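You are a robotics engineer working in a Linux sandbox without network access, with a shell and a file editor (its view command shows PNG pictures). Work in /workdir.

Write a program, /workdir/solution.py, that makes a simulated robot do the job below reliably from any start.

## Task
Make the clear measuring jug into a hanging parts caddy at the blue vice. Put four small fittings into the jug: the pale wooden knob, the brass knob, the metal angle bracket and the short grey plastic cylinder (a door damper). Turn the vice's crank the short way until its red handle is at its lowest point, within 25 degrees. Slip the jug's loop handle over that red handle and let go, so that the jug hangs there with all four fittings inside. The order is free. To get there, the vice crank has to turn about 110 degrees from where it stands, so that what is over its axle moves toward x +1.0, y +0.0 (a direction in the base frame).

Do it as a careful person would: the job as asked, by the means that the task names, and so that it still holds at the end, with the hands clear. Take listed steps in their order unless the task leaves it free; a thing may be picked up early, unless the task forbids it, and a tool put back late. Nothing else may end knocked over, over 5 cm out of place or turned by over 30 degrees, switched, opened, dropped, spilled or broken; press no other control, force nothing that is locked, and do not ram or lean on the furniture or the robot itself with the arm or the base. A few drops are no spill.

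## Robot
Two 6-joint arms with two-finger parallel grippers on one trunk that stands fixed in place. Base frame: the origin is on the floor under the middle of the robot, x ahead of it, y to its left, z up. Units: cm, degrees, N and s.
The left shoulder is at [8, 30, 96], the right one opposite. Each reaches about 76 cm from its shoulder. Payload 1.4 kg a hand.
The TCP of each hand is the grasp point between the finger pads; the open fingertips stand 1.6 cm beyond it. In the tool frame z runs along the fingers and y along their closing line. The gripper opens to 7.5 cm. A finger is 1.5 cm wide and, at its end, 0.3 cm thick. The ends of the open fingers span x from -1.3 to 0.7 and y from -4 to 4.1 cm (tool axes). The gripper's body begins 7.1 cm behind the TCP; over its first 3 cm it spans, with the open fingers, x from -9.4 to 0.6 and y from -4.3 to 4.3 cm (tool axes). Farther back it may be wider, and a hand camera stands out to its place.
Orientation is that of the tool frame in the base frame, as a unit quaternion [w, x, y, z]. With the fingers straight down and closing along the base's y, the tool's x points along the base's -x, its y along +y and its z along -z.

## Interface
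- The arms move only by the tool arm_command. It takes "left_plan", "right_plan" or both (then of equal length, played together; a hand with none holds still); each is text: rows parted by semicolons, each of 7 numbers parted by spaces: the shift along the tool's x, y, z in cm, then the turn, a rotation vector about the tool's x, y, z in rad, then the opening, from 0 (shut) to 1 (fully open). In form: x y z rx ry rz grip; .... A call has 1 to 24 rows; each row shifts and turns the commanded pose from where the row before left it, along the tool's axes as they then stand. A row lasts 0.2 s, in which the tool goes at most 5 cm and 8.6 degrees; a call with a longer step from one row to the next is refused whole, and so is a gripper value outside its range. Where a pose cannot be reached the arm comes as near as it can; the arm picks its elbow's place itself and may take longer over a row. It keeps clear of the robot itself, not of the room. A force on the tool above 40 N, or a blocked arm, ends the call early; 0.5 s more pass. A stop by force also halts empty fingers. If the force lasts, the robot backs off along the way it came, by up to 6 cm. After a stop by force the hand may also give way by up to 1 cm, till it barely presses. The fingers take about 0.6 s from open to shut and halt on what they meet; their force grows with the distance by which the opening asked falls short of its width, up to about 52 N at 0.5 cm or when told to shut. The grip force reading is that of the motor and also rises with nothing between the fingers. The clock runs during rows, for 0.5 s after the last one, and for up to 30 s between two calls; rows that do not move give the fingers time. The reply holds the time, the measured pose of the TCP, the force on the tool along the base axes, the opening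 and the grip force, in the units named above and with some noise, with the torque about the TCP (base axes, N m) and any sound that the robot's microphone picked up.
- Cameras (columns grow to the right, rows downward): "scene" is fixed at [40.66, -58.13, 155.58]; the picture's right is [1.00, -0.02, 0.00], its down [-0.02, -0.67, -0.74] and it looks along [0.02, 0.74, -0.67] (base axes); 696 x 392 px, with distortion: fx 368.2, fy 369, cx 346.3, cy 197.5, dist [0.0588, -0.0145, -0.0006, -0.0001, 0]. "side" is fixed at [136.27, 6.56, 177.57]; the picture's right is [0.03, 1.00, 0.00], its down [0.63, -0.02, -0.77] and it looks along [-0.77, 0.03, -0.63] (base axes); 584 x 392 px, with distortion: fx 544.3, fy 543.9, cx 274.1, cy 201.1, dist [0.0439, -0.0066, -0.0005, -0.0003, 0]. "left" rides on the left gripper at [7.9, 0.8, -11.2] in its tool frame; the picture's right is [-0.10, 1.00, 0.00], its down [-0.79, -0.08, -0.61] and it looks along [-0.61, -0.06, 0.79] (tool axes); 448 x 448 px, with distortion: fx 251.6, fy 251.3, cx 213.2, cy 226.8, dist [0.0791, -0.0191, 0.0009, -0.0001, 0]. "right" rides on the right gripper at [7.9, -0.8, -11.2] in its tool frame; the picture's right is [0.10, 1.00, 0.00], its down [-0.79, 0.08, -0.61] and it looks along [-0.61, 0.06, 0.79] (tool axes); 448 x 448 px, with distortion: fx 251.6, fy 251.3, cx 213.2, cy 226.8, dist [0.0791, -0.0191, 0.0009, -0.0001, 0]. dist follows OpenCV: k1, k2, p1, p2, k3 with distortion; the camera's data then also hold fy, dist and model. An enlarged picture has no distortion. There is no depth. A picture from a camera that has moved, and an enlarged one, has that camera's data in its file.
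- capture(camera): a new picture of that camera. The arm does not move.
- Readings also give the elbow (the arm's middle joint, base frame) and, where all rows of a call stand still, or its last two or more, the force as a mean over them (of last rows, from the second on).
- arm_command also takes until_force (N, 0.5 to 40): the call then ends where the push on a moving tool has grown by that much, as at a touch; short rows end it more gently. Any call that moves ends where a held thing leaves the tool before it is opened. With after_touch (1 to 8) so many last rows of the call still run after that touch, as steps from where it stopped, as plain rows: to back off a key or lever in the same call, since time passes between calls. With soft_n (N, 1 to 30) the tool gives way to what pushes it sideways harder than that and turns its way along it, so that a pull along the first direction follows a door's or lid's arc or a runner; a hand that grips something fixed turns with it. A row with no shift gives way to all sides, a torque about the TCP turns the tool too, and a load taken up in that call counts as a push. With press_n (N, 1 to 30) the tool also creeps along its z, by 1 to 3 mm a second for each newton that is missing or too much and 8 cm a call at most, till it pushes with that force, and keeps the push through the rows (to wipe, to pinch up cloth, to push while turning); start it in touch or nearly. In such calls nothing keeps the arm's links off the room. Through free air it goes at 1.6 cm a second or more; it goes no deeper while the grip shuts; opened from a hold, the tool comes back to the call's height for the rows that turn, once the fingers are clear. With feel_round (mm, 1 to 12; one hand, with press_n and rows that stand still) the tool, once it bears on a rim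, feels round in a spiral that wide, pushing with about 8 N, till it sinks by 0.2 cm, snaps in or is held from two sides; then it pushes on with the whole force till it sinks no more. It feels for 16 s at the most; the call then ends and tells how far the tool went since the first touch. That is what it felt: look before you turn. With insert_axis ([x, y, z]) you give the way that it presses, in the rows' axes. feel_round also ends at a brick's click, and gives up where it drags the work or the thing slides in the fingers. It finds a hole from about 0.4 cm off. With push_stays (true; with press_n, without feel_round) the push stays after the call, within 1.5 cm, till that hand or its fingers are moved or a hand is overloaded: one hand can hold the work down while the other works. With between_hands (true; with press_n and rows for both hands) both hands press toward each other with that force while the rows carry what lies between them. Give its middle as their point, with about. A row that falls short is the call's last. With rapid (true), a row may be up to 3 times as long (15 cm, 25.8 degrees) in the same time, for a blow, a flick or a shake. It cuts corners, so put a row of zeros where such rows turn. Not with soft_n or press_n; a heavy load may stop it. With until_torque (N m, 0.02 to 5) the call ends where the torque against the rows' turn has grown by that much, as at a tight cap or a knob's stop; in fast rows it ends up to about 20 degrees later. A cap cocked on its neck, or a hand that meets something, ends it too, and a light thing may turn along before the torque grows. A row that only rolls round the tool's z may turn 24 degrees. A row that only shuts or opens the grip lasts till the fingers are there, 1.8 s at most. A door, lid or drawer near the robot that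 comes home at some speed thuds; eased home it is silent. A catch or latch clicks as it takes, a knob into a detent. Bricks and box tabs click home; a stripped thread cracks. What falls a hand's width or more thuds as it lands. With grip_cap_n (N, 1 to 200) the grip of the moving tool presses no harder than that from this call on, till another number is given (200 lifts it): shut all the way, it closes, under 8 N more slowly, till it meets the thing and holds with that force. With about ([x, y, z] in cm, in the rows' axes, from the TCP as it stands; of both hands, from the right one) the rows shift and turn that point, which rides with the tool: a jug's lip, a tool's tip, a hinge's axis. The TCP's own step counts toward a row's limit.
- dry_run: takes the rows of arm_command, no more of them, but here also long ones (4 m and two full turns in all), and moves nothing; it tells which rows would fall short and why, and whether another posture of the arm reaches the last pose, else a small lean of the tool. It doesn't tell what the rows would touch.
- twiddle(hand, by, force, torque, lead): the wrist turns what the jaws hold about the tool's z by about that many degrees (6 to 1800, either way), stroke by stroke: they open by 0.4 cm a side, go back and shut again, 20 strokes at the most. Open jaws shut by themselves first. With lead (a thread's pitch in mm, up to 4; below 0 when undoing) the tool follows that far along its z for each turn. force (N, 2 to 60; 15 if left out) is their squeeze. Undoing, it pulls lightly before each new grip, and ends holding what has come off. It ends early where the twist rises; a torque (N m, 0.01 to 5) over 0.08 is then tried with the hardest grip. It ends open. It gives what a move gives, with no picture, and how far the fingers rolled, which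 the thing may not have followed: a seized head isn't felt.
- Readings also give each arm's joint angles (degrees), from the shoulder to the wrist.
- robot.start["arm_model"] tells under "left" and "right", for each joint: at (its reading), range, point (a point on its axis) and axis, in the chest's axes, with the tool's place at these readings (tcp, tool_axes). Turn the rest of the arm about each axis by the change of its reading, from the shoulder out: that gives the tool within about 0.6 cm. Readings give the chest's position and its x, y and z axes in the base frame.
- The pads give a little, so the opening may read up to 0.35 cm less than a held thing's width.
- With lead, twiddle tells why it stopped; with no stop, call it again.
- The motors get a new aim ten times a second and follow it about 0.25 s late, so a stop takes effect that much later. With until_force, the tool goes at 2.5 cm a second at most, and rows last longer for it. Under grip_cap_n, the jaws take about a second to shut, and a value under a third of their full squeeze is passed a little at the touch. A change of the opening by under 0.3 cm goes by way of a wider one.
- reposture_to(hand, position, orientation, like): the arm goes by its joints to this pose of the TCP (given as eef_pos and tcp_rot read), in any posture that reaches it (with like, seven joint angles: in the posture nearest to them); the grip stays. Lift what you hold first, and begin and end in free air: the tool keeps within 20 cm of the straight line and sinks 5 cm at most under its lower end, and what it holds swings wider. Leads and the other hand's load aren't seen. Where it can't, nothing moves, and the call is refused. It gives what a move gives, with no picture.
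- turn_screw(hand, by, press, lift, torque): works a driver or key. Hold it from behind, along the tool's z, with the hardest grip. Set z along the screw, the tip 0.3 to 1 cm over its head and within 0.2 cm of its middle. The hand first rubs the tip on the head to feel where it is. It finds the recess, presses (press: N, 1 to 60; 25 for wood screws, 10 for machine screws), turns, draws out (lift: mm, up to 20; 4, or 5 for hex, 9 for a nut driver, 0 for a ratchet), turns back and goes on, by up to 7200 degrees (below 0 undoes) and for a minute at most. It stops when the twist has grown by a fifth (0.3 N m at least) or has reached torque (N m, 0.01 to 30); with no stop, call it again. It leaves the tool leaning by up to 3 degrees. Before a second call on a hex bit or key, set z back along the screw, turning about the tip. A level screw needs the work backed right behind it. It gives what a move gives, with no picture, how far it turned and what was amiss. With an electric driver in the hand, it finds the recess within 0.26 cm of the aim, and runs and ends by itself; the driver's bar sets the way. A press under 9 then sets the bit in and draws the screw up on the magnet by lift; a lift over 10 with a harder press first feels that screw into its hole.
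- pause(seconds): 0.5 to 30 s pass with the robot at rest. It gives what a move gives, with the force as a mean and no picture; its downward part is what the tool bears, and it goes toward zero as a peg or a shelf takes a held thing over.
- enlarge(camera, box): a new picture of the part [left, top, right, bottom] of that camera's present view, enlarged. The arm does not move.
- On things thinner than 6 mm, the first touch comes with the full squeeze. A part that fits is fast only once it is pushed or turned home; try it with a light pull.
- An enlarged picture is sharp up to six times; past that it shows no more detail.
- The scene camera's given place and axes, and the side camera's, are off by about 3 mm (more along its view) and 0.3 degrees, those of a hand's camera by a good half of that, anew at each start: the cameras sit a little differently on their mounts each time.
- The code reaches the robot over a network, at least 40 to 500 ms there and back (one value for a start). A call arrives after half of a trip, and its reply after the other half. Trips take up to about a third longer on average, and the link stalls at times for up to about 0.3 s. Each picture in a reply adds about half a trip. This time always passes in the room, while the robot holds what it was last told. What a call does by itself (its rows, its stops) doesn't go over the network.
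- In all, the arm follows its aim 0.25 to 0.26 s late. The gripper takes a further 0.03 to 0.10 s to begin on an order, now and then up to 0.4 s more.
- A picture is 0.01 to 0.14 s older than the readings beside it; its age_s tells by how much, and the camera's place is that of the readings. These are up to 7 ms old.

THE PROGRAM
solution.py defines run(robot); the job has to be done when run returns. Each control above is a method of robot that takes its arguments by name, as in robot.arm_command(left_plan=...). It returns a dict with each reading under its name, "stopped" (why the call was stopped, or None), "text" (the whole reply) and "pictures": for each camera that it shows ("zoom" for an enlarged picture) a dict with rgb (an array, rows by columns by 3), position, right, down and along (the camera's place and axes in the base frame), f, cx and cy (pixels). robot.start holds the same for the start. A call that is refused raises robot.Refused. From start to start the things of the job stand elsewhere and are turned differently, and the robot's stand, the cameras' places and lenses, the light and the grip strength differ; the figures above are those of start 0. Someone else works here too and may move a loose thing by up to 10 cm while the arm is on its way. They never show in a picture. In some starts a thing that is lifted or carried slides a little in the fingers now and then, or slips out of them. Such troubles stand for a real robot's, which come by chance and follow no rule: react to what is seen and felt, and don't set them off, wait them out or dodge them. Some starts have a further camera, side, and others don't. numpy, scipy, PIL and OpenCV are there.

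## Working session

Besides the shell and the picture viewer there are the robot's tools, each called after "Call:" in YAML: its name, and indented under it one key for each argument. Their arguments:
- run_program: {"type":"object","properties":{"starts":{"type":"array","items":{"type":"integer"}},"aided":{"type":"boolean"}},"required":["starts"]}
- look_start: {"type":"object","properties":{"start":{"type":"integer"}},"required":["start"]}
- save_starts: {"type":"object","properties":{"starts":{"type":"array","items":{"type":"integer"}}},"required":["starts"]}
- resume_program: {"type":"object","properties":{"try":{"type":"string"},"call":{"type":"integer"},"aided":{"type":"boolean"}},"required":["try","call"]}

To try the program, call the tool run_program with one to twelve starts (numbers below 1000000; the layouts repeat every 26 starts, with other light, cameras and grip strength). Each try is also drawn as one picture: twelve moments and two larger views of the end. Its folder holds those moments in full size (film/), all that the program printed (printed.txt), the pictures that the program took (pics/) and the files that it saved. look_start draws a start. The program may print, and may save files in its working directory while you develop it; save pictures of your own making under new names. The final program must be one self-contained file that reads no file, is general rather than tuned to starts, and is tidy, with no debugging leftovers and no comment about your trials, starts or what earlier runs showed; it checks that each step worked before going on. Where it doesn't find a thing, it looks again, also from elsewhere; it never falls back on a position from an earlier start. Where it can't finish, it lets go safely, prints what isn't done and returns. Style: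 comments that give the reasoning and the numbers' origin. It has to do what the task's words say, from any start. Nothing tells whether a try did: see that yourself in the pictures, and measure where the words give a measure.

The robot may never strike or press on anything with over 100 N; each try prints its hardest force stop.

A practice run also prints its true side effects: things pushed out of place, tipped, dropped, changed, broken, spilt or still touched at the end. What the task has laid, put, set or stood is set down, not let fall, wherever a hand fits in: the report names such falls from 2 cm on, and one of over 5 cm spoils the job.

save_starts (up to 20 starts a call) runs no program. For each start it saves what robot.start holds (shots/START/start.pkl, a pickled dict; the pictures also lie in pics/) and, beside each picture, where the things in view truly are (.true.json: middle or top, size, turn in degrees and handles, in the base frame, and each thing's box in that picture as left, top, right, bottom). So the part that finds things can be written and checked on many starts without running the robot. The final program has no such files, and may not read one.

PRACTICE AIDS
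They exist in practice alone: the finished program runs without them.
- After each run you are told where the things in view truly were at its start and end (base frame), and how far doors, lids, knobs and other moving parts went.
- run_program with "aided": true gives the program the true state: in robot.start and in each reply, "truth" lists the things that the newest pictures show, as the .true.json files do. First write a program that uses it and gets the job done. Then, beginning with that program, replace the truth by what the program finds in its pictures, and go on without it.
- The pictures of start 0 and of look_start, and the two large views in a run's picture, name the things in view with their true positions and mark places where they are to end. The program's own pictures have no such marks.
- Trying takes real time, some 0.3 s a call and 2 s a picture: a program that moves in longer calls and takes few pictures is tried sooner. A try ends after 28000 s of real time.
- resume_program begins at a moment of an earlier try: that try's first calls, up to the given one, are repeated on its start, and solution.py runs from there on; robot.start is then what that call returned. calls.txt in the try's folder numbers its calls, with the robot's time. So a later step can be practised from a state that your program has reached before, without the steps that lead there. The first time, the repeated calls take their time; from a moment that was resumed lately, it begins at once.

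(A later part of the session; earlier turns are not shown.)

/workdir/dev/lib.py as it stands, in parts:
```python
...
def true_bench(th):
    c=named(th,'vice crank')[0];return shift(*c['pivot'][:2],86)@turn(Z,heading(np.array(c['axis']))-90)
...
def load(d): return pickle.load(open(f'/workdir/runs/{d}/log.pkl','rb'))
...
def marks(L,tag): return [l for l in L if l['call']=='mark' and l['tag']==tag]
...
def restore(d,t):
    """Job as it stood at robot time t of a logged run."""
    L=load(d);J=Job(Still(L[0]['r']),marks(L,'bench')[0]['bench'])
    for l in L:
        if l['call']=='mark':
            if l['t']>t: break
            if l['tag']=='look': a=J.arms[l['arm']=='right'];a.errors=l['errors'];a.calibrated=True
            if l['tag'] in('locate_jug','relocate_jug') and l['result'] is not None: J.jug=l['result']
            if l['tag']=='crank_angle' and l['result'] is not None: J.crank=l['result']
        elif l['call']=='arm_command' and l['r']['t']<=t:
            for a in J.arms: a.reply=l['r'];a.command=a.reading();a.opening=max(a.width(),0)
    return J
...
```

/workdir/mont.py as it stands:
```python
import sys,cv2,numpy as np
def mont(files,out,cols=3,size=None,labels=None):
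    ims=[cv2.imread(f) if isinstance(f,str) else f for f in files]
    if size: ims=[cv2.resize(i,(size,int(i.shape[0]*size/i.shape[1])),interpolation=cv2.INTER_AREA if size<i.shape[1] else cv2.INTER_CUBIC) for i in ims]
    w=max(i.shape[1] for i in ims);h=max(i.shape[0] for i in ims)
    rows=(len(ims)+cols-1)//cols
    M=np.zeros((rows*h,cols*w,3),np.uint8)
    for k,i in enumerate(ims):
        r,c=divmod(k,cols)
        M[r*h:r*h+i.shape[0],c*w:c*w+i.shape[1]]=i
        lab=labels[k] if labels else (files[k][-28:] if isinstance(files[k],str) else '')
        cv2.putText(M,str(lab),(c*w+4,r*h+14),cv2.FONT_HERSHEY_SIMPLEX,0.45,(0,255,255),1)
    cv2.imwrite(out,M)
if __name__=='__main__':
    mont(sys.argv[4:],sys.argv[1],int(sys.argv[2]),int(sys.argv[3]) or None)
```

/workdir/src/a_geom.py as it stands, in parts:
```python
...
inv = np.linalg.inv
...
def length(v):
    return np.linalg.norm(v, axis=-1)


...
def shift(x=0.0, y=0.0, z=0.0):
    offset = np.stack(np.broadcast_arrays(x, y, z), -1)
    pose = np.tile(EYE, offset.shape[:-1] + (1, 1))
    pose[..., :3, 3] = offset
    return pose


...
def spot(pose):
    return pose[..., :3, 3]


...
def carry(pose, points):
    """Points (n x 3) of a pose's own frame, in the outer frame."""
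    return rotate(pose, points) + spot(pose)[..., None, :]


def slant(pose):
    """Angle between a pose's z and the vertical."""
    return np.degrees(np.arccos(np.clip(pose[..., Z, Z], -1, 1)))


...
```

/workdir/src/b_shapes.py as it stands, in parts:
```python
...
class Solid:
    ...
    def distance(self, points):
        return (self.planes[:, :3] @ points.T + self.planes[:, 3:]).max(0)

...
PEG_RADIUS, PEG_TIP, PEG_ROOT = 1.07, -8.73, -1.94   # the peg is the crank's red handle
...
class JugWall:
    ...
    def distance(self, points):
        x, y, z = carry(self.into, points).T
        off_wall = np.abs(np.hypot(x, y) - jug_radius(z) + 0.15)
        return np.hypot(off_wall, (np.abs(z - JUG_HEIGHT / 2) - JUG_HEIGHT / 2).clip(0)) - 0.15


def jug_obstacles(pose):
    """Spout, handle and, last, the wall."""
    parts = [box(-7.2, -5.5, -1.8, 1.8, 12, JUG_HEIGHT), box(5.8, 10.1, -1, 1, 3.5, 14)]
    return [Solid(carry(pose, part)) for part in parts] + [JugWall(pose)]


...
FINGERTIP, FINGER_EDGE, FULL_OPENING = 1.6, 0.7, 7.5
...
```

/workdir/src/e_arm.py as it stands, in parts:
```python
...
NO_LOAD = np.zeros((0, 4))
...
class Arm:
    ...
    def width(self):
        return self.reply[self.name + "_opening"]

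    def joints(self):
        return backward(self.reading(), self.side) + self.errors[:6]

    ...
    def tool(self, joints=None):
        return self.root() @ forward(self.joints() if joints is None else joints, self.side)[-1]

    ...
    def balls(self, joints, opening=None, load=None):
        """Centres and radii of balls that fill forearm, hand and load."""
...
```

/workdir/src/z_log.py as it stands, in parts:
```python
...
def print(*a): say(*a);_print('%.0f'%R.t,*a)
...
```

```bash
cd /workdir && cat > dev/t_moves.py <<'E'
exec(open('/workdir/dev/lib.py').read())
# where things were, each time that the truth showed them changed
for d in sys.argv[1:]:
    d=os.path.basename(d);L=load(d);B=true_bench(L[0]['r']['truth']);last={};t=0;print('==',d)
    for l in L:
        r=l.get('r') or {};t=r.get('t',t)
        if r.get('sound') or 'thud' in r.get('text',''): print('   ',round(t),'SOUND',r.get('sound'))
        for th in r.get('truth') or []:
            n=th['name']
            if n.startswith('vice') or 'handle' in n: continue
            c=carry(inv(B),np.array([th['centre']]))[0]
            seen=last.setdefault(n,[])
            if c[2]<(7.5 if 'jug' in n else 2.2) and c[2]>0 and all(length(c-s)>0.8 for s in seen):
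                if t>0: print('   ',round(t),n,c.round(1),th.get('yaw'),th.get('tilt'))
                seen.append(c)
E
python3 dev/t_moves.py runs/012_start{2,14,16,20,3,5}
```

```text
== 012_start2
    124 door damper [-2.1 43.7  1.2] 151.0 90
    163 angle bracket [-3.5 39.8  1.9] -68.0 90
    163 door damper [-1.3 44.2  1.2] 157.0 90
    172 door knob [-13.   14.2   1.3] 4.0 0
    173 door knob [-13.   15.2   1.3] 5.0 0
    217 door knob [-0.1 39.5  1.6] -170.0 116
    256 angle bracket [-4.3 39.3  1.9] -76.0 90
    301 measuring jug [-10.8 -23.6   5.2] -24.0 39
    301 door damper [ -6.3 -24.    0.6] 105.0 109
    301 door knob [ -8.4 -25.4   0.5] 168.0 39
    302 measuring jug [-11.8 -24.4   4. ] -23.0 40
== 012_start14
    87 door knob [ 2.1 40.1  1.6] -59.0 117
    163 door damper [-2.5 38.3  1.3] -30.0 5
== 012_start16
    110 SOUND None
    110 door knob [-6.6 37.5  1.7] 61.0 0
    154 SOUND None
    154 door knob [-6.8 40.9  1.7] -174.0 0
    185 SOUND None
    185 angle bracket [-7.8 37.8  1.9] 8.0 90
    229 SOUND None
    229 door knob [-7.6 42.1  1.7] -165.0 0
    279 door knob [-8.9 35.8  1.8] -151.0 1
    279 measuring jug [-5.9 33.2  7.3] -43.0 1
    279 angle bracket [-8.3 31.5  1.9] 22.0 91
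    279 door knob [-6.7 31.2  1.7] 76.0 1
    306 door knob [-8.9 36.6  1.7] -134.0 1
    306 measuring jug [-5.6 34.6  7.3] -32.0 1
    306 angle bracket [-6.6 32.6  2. ] 22.0 90
    306 door knob [-5.9 32.6  1.8] 94.0 1
    324 measuring jug [  2.3 -20.5   3.8] -54.0 15
== 012_start20
    90 angle bracket [-2.5 45.2  1.9] -119.0 90
    130 door knob [ 3.2 45.5  1.6] -104.0 117
    168 door damper [ 1.5 42.9  1.2] -161.0 90
    168 door knob [ 2.7 46.9  1.6] 175.0 117
    259 measuring jug [ -3.4 -20.    3.1] -21.0 28
== 012_start3
    96 door knob [ 2.3 36.2  1.7] 158.0 0
    226 door knob [ 2.4 39.7  1.6] 13.0 117
    266 door damper [ 0.3 34.3  1.1] -39.0 1
    279 door damper [-6.1 38.8  1.9] 84.0 0
    282 door knob [-11.9  37.5   1.7] 135.0 116
    282 measuring jug [-7.3 39.2  7.3] 8.0 0
    282 door damper [-6.1 38.7  1.1] 84.0 0
    282 door knob [-8.8 39.1  1.7] -78.0 0
    328 measuring jug [ -3.4 -17.8   5.4] -28.0 43
    328 angle bracket [ -1.1 -15.6   0.8] 86.0 34
    328 door damper [  0.4 -19.7   0.9] 57.0 43
== 012_start5
    93 measuring jug [ 5.1 36.1  7.2] 14.0 0
    93 door knob [ 3.8 36.   1.7] -178.0 0
    132 door knob [ 6.3 37.7  2.1] 73.0 16
    171 door damper [ 4.9 34.   1.2] -151.0 90
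```

```bash
cd /workdir && cat > dev/t_thud.py <<'E'
exec(open('/workdir/dev/lib.py').read())
import re
for d in sys.argv[1:]:
    d=os.path.basename(d);L=load(d);out=[];prev=None
    for l in L:
        r=l.get('r') or {}
        if l['call']=='arm_command':
            s=[x for x in r['text'].split('\n') if 'sound' in x.lower() or 'thud' in x or 'click' in x]
            rel=prev is not None and r['left_opening']-prev['left_opening']>0.5 and prev['left_grasp_force']>8 and r['left_eef_pos'][2]>94
            if s or rel: out.append(f"{r['t']:.0f}:z{r['left_eef_pos'][2]-86:.1f}"+('' if not s else ' '+s[0][:70]))
            prev=r
    print(d,out)
print(r['text'],r.keys())
E
python3 dev/t_thud.py runs/012_* runs/011_*; sed -n 5,22p runs/012_start5/trace.txt
```

```text
012_start1 ['125:z13.7 heard: thud', '183:z12.0', '228:z13.9', '283:z13.2']
012_start13 ['62:z14.6', '106:z11.7', '160:z13.6', '209:z13.3', '244:z13.0', '294:z12.6', '335:z12.8', '368:z12.8', '404:z12.8', '438:z12.7']
012_start14 ['87:z11.2', '126:z13.5', '163:z12.3', '199:z11.7']
012_start16 ['80:z9.3', '110:z14.4 heard: thud', '154:z14.9 heard: thud', '185:z16.1 heard: thud', '229:z15.9 heard: thud', '282:z14.5']
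012_start2 ['124:z13.1', '163:z15.0', '217:z12.3', '256:z12.0']
012_start20 ['90:z14.1', '130:z13.2', '168:z14.7', '211:z14.6']
012_start21 ['90:z13.2', '133:z14.4', '186:z12.5', '254:z13.2']
012_start3 ['96:z12.4', '139:z13.5', '180:z12.8', '226:z11.6', '283:z12.8']
012_start4 ['75:z9.2', '111:z14.7 heard: thud', '160:z12.2', '216:z12.8', '270:z13.0']
012_start5 ['93:z12.8', '132:z13.4', '171:z13.7', '220:z12.3']
012_start7 ['88:z10.1', '127:z10.7', '167:z10.2', '202:z11.5', '247:z12.6']
012_start8 ['120:z10.7', '152:z15.0', '188:z13.2', '232:z14.2']
011_start0 ['88:z10.8', '134:z11.3', '174:z12.2', '221:z11.1']
011_start6 ['68:z8.3', '99:z11.5', '141:z13.2', '361:z13.4', '400:z13.2 heard: thud', '456:z12.0', '503:z12.6']
t: 617.4
left_eef_pos: [30.57, 43.39, 104.56]
left_tcp_rot: [0.191, -0.272, 0.942, 0.04]
left_contact_force: [-1.1, -0.8, -2.3]
left_moment: [0.04, -0.03, 0.08]
left_opening: 3.63
left_grasp_force: 0.0
left_joint angles: [-29.3, -7.7, 0.0, 97.0, 68.3, 89.6, 3.1]
left_elbow: [4.7, 29.21, 122.2]
right_eef_pos: [30.76, -43.03, 105.22]
right_tcp_rot: [0.185, 0.277, 0.941, -0.05]
right_contact_force: [-2.5, 1.1, -3.8]
right_moment: [0.0, -0.07, 0.1]
right_opening: 7.5
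right_grasp_force: 0.0
right_joint angles: [-27.6, -7.0, 0.0, 94.8, 70.2, 91.5, 4.8]
right_elbow: [4.89, -29.38, 122.2]
right joints allow a turn about the tool's z of: [120.0, -130.0]
chest position: [0.01, 0.0, 96.01]
chest axes: [[1.0, 0.0, 0.0], [0.0, 1.0, 0.0], [0.0, 0.0, 1.0]] dict_keys(['stopped', 'text', 't', 'left_eef_pos', 'left_tcp_rot', 'left_contact_force', 'left_moment', 'left_opening', 'left_grasp_force', 'left_joint angles', 'left_elbow', 'right_eef_pos', 'right_tcp_rot', 'right_contact_force', 'right_moment', 'right_opening', 'right_grasp_force', 'right_joint angles', 'right_elbow', "right joints allow a turn about the tool's z of", 'chest position', 'chest axes', 'truth', 'pictures'])
 35 crank 186.74 q 0.77 [-0.08  0.08  0.09] 186.00
 46  look l q 0.90 True moved 0.93 3.96 eye [-30.  40.  49.]
 46 locate_jug [ 0.86  1.   11.06 -7.19] True (array([ 2.9, 35.1]), 16) err [ 0.  -0.2  0.   0.   0.   0.5]
 51  look l q 0.82 True moved 0.62 1.40 eye [-22.   8.  32.]
 51 fittings dam0 0.97 [-11.   18.7] fir0 0.97 [-11.3  23.5] bra0 0.96 [-9.7 14. ] sec0 0.92 [-11.4   8. ]
 60  look l q 0.92 True moved 0.23 0.38 eye [-16.  33.  17.]
 60 close fit 0.88 [-0.03 -0.09]
 74 took left 1.30 mass 0.08
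 84  look l q -1 False moved 0.03 0.00 eye [-10.  30.  19.]
 84 relocate_jug 0.84 [0.28 0.14] err [ 0.3 -0.4  0.   0.   0.   0.6]
 95 PUT IN first knob
103  look l q 0.76 True moved 0.09 0.14 eye [-11.  20.  16.]
103 close fit 0.86 [ 0.   -0.04]
112 took left 1.27 mass 0.02
125  look l q -1 False moved 0.03 0.00 eye [-11.  32.  21.]
125 relocate_jug 0.86 [0.87 1.21] err [ 0.2 -0.3  0.   0.   0.   0.4]
134 PUT IN second knob
141  look l q 0.85 True moved 0.17 0.23 eye [-25.  20.  12.]
```

```bash
cd /workdir && cat > dev/t_gap.py <<'E'
exec(open('/workdir/dev/lib.py').read())
d=sys.argv[1];t0,t1=float(sys.argv[2]),float(sys.argv[3]);L=load(d);B=true_bench(L[0]['r']['truth'])
for l in L:
    r=l.get('r') or {}
    if l['call']=='arm_command' and t0<=r['t']<=t1:
        J=restore(d,r['t']+1e-6);a=J.arms[0];q=a.joints();c,rad=a.balls(q,a.width(),NO_LOAD)
        g=[np.min(o.distance(c)-rad) for o in jug_obstacles(J.jug)];w=jug_obstacles(J.jug)[-1].distance(c)-rad
        j=[t for t in r.get('truth') or [] if t['name']=='measuring jug']
        rows=np.array([[float(x) for x in s.split()] for s in list(l['kw'].values())[0].split(';')])
        print(round(r['t'],1),len(rows),spot(a.tool())-spot(J.jug),'gap',np.array(g),carry(inv(a.tool()),c[[w.argmin()]])[0],'tilt %.0f'%(180-slant(a.tool())),r['left_contact_force'],[(x['centre'],x['tilt']) for x in j],q.round())
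E
python3 dev/t_gap.py 012_start5 82 97; python3 dev/t_gap.py 012_start5 124 136
```

```text
124.6 1 [-1.67 -1.11 19.28] gap [4.61 7.12 4.77] [ 0.7  -0.93  1.6 ] tilt 48 [-0.2, 0.1, 0.8] [([66.1, 33.9, 93.2], 0)] [-3. 41. 42. 49. 93. 13.]
126.6 5 [-0.8  -0.98 19.94] gap [5.58 6.96 5.41] [ 0.7  -0.94  1.6 ] tilt 49 [-7.0, -1.4, -3.0] [([66.1, 33.9, 93.2], 0)] [-3. 45. 34. 52. 93. 13.]
128.9 8 [-0.66 -0.76 16.18] gap [3.08 5.08 3.15] [ 0.7   2.36 -2.95] tilt 49 [-4.3, -0.7, -3.1] [([66.1, 33.9, 93.2], 0)] [-3. 40. 52. 40. 92. 13.]
130.8 6 [-0.45 -0.9  13.76] gap [1.55 4.92 1.32] [ 0.7   3.18 -4.7 ] tilt 49 [7.1, 0.0, 1.2] [([66.1, 33.9, 93.2], 0)] [-3. 40. 58. 34. 92. 13.]
132.3 3 [-0.45 -0.91 13.75] gap [1.55 4.91 1.12] [ 0.7   3.27 -3.83] tilt 49 [2.2, 0.4, 0.9] [([66.1, 33.9, 93.2], 0)] [-3. 40. 58. 34. 92. 13.]
134.4 7 [-0.87 -0.86 19.89] gap [5.39 7.01 5.18] [ 0.7  -1.44  1.6 ] tilt 48 [-6.4, 0.1, -3.6] [([66.1, 33.9, 93.2], 0)] [-3. 45. 34. 53. 93. 13.]Traceback (most recent call last):
  File "/workdir/dev/t_gap.py", line 7, in <module>
    g=[np.min(o.distance(c)-rad) for o in jug_obstacles(J.jug)];w=jug_obstacles(J.jug)[-1].distance(c)-rad
                                          ~~~~~~~~~~~~~^^^^^^^
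  File "<string>", line 349, in jug_obstacles
  File "<string>", line 107, in carry
  File "<string>", line 102, in rotate
TypeError: tuple indices must be integers or slices, not tuple
```

```bash
cd /workdir && sed -i "s/if l\['tag'\] in('locate_jug','relocate_jug') and l\['result'\] is not None: J.jug=l\['result'\]/if l['tag'] in('locate_jug','relocate_jug') and l['result'] is not None: J.jug=l['result'][0] if l['tag']=='locate_jug' else l['result']/" dev/lib.py && python3 dev/t_gap.py 012_start5 82 97; python3 dev/t_gap.py 012_start2 20 37 2>&1 | tail -1; cat > dev/t_crank.py <<'E'
exec(open('/workdir/dev/lib.py').read())
for d in sys.argv[1:]:
    d=os.path.basename(d);L=load(d);m=marks(L,'crank_angle');t0,t1=m[0]['t'],m[1]['t'];print(d)
    J1=restore(d,t1)
    for l in L:
        r=l.get('r') or {}
        if l['call']=='arm_command' and t0+8<=r['t']<=t1-3:
            J=restore(d,r['t']+1e-6);i=int('right_plan' in l['kw']);a=J.arms[i]
            c=[t['now'] for t in r.get('truth') or [] if t['name']=='vice crank']
            p=spot(a.tool()@shift(FINGER_EDGE+PEG_RADIUS,0,-.6));a.errors=J1.arms[i].errors;p1=spot(a.tool()@shift(FINGER_EDGE+PEG_RADIUS,0,-.6))
            print('  ',round(r['t'],1),p,p1,'%.0f r %.1f'%(np.degrees(np.arctan2(p[0],p[2]-5.2))%360,np.hypot(p[0],p[2]-5.2)),c,a.tool()[:3,2],r[a.name+'_contact_force'])
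E
python3 dev/t_crank.py runs/012_start{2,13,7}
```

```text
82.7 10 [-0.65 -0.01 18.58] gap [4.73 5.55 5.01] [0.7  0.95 1.6 ] tilt 52 [2.8, -0.6, 1.4] [([65.3, 33.5, 93.2], 0)] [  2.  41.  46.  46. 114.  14.]
83.6 1 [-0.89  0.11 18.57] gap [4.66 5.71 4.85] [0.7  0.95 1.6 ] tilt 52 [-2.4, 0.1, -0.7] [([65.3, 33.5, 93.2], 0)] [  2.  41.  46.  46. 114.  14.]
85.8 6 [-0.52 -0.09 19.76] gap [5.61 6.28 5.79] [0.7  0.95 1.6 ] tilt 53 [-9.1, 0.6, -4.7] [([65.3, 33.5, 93.2], 0)] [  2.  42.  41.  48. 114.  14.]
87.9 7 [-0.13  0.4  16.22] gap [3.45 4.12 3.46] [ 0.7  -2.79 -3.82] tilt 53 [12.6, -1.6, 4.0] [([65.3, 33.5, 93.2], 0)] [  2.  39.  55.  37. 113.  14.]
89.2 3 [ 0.06  0.13 16.01] gap [3.36 4.01 3.2 ] [ 0.7  -2.79 -3.82] tilt 53 [-6.5, 0.3, -2.3] [([65.3, 33.5, 93.2], 0)] [  2.  40.  54.  37. 114.  14.]
91.1 6 [ 0.25  0.46 13.17] gap [1.68 3.74 1.07] [ 0.7 -3.2 -4.7] tilt 53 [0.4, -0.9, 0.5] [([65.3, 33.5, 93.2], 0)] [  2.  40.  60.  31. 113.  14.]
92.7 3 [ 0.25  0.46 13.16] gap [1.61 3.66 0.79] [ 0.7 -3.7 -4.7] tilt 53 [-4.2, -0.7, -1.0] [([66.1, 33.9, 93.2], 0)] [  2.  40.  60.  31. 113.  14.]
95.0 8 [-0.38  0.02 19.74] gap [5.71 6.04 5.38] [0.7  1.45 1.6 ] tilt 53 [-12.8, 1.1, -6.3] [([66.1, 33.9, 93.2], 0)] [  2.  42.  42.  47. 114.  14.]
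TypeError: 'NoneType' object is not subscriptable
012_start2
   21.7 [ 1.32 -7.    0.04] [ 1.17 -6.77  0.07] 166 r 5.3 [172.8] [ 0.59  0.35 -0.73] [4.4, 1.7, 1.0]
   23.5 [ 0.59 -6.84 -0.09] [ 0.44 -6.62 -0.08] 174 r 5.3 [179.2] [ 0.57  0.35 -0.74] [10.0, 3.2, 2.4]
   24.8 [ 0.16 -6.87 -0.2 ] [ 0.01 -6.66 -0.19] 178 r 5.4 [183.8] [ 0.56  0.35 -0.75] [5.1, 1.8, 3.0]
   26.2 [ 0.18 -6.9  -0.21] [ 0.03 -6.69 -0.2 ] 178 r 5.4 [184.1] [ 0.55  0.35 -0.76] [-4.5, -1.6, 1.0]
   27.6 [ 0.17 -6.95 -0.42] [ 0.03 -6.74 -0.41] 178 r 5.6 [185.2] [ 0.55  0.35 -0.76] [3.1, 0.5, 4.3]
   30.7 [-0.72 -8.13  2.97] [-0.84 -7.94  2.98] 198 r 2.3 [192.6] [ 0.54  0.35 -0.77] [13.6, 4.0, 0.4]
012_start13
   18.1 [ 5.65 -6.95  7.87] [ 5.09 -7.71  7.64] 65 r 6.2 [70.0] [ 0.94  0.34 -0.  ] [-3.2, -0.3, 1.8]
   23.5 [ 3.73 -7.02  0.39] [ 3.28 -7.75  0.04] 142 r 6.1 [146.5] [ 0.64  0.34 -0.69] [-6.2, 1.3, 0.8]
   25.5 [ 1.38 -7.09 -0.46] [ 0.94 -7.77 -0.87] 166 r 5.8 [171.2] [ 0.45  0.34 -0.83] [-0.5, 0.4, 0.2]
   27.1 [ 0.42 -7.17 -0.62] [-0.02 -7.84 -1.03] 176 r 5.8 [180.8] [ 0.42  0.34 -0.84] [5.5, -1.0, 0.3]
   28.3 [ 0.06 -7.03 -0.67] [-0.37 -7.69 -1.08] 179 r 5.9 [184.4] [ 0.4   0.35 -0.85] [4.0, -1.3, 0.8]
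   31.0 [ 0.08 -8.18  2.99] [-0.32 -8.86  2.59] 178 r 2.2 [190.0] [ 0.4   0.35 -0.85] [3.8, -0.4, 1.0]
012_start7
   23.3 [ 3.81 -6.98  0.73] [ 3.97 -7.06  0.88] 140 r 5.9 [134.1] [ 0.64  0.35 -0.69] [-5.4, -1.9, 0.1]
   25.3 [ 1.2  -7.06 -0.59] [ 1.39 -7.11 -0.4 ] 168 r 5.9 [162.1] [ 0.44  0.35 -0.83] [-0.1, 0.8, -1.5]
   26.9 [ 0.27 -6.87 -0.67] [ 0.45 -6.91 -0.49] 177 r 5.9 [169.4] [ 0.4   0.35 -0.85] [3.9, -0.5, 1.1]
```

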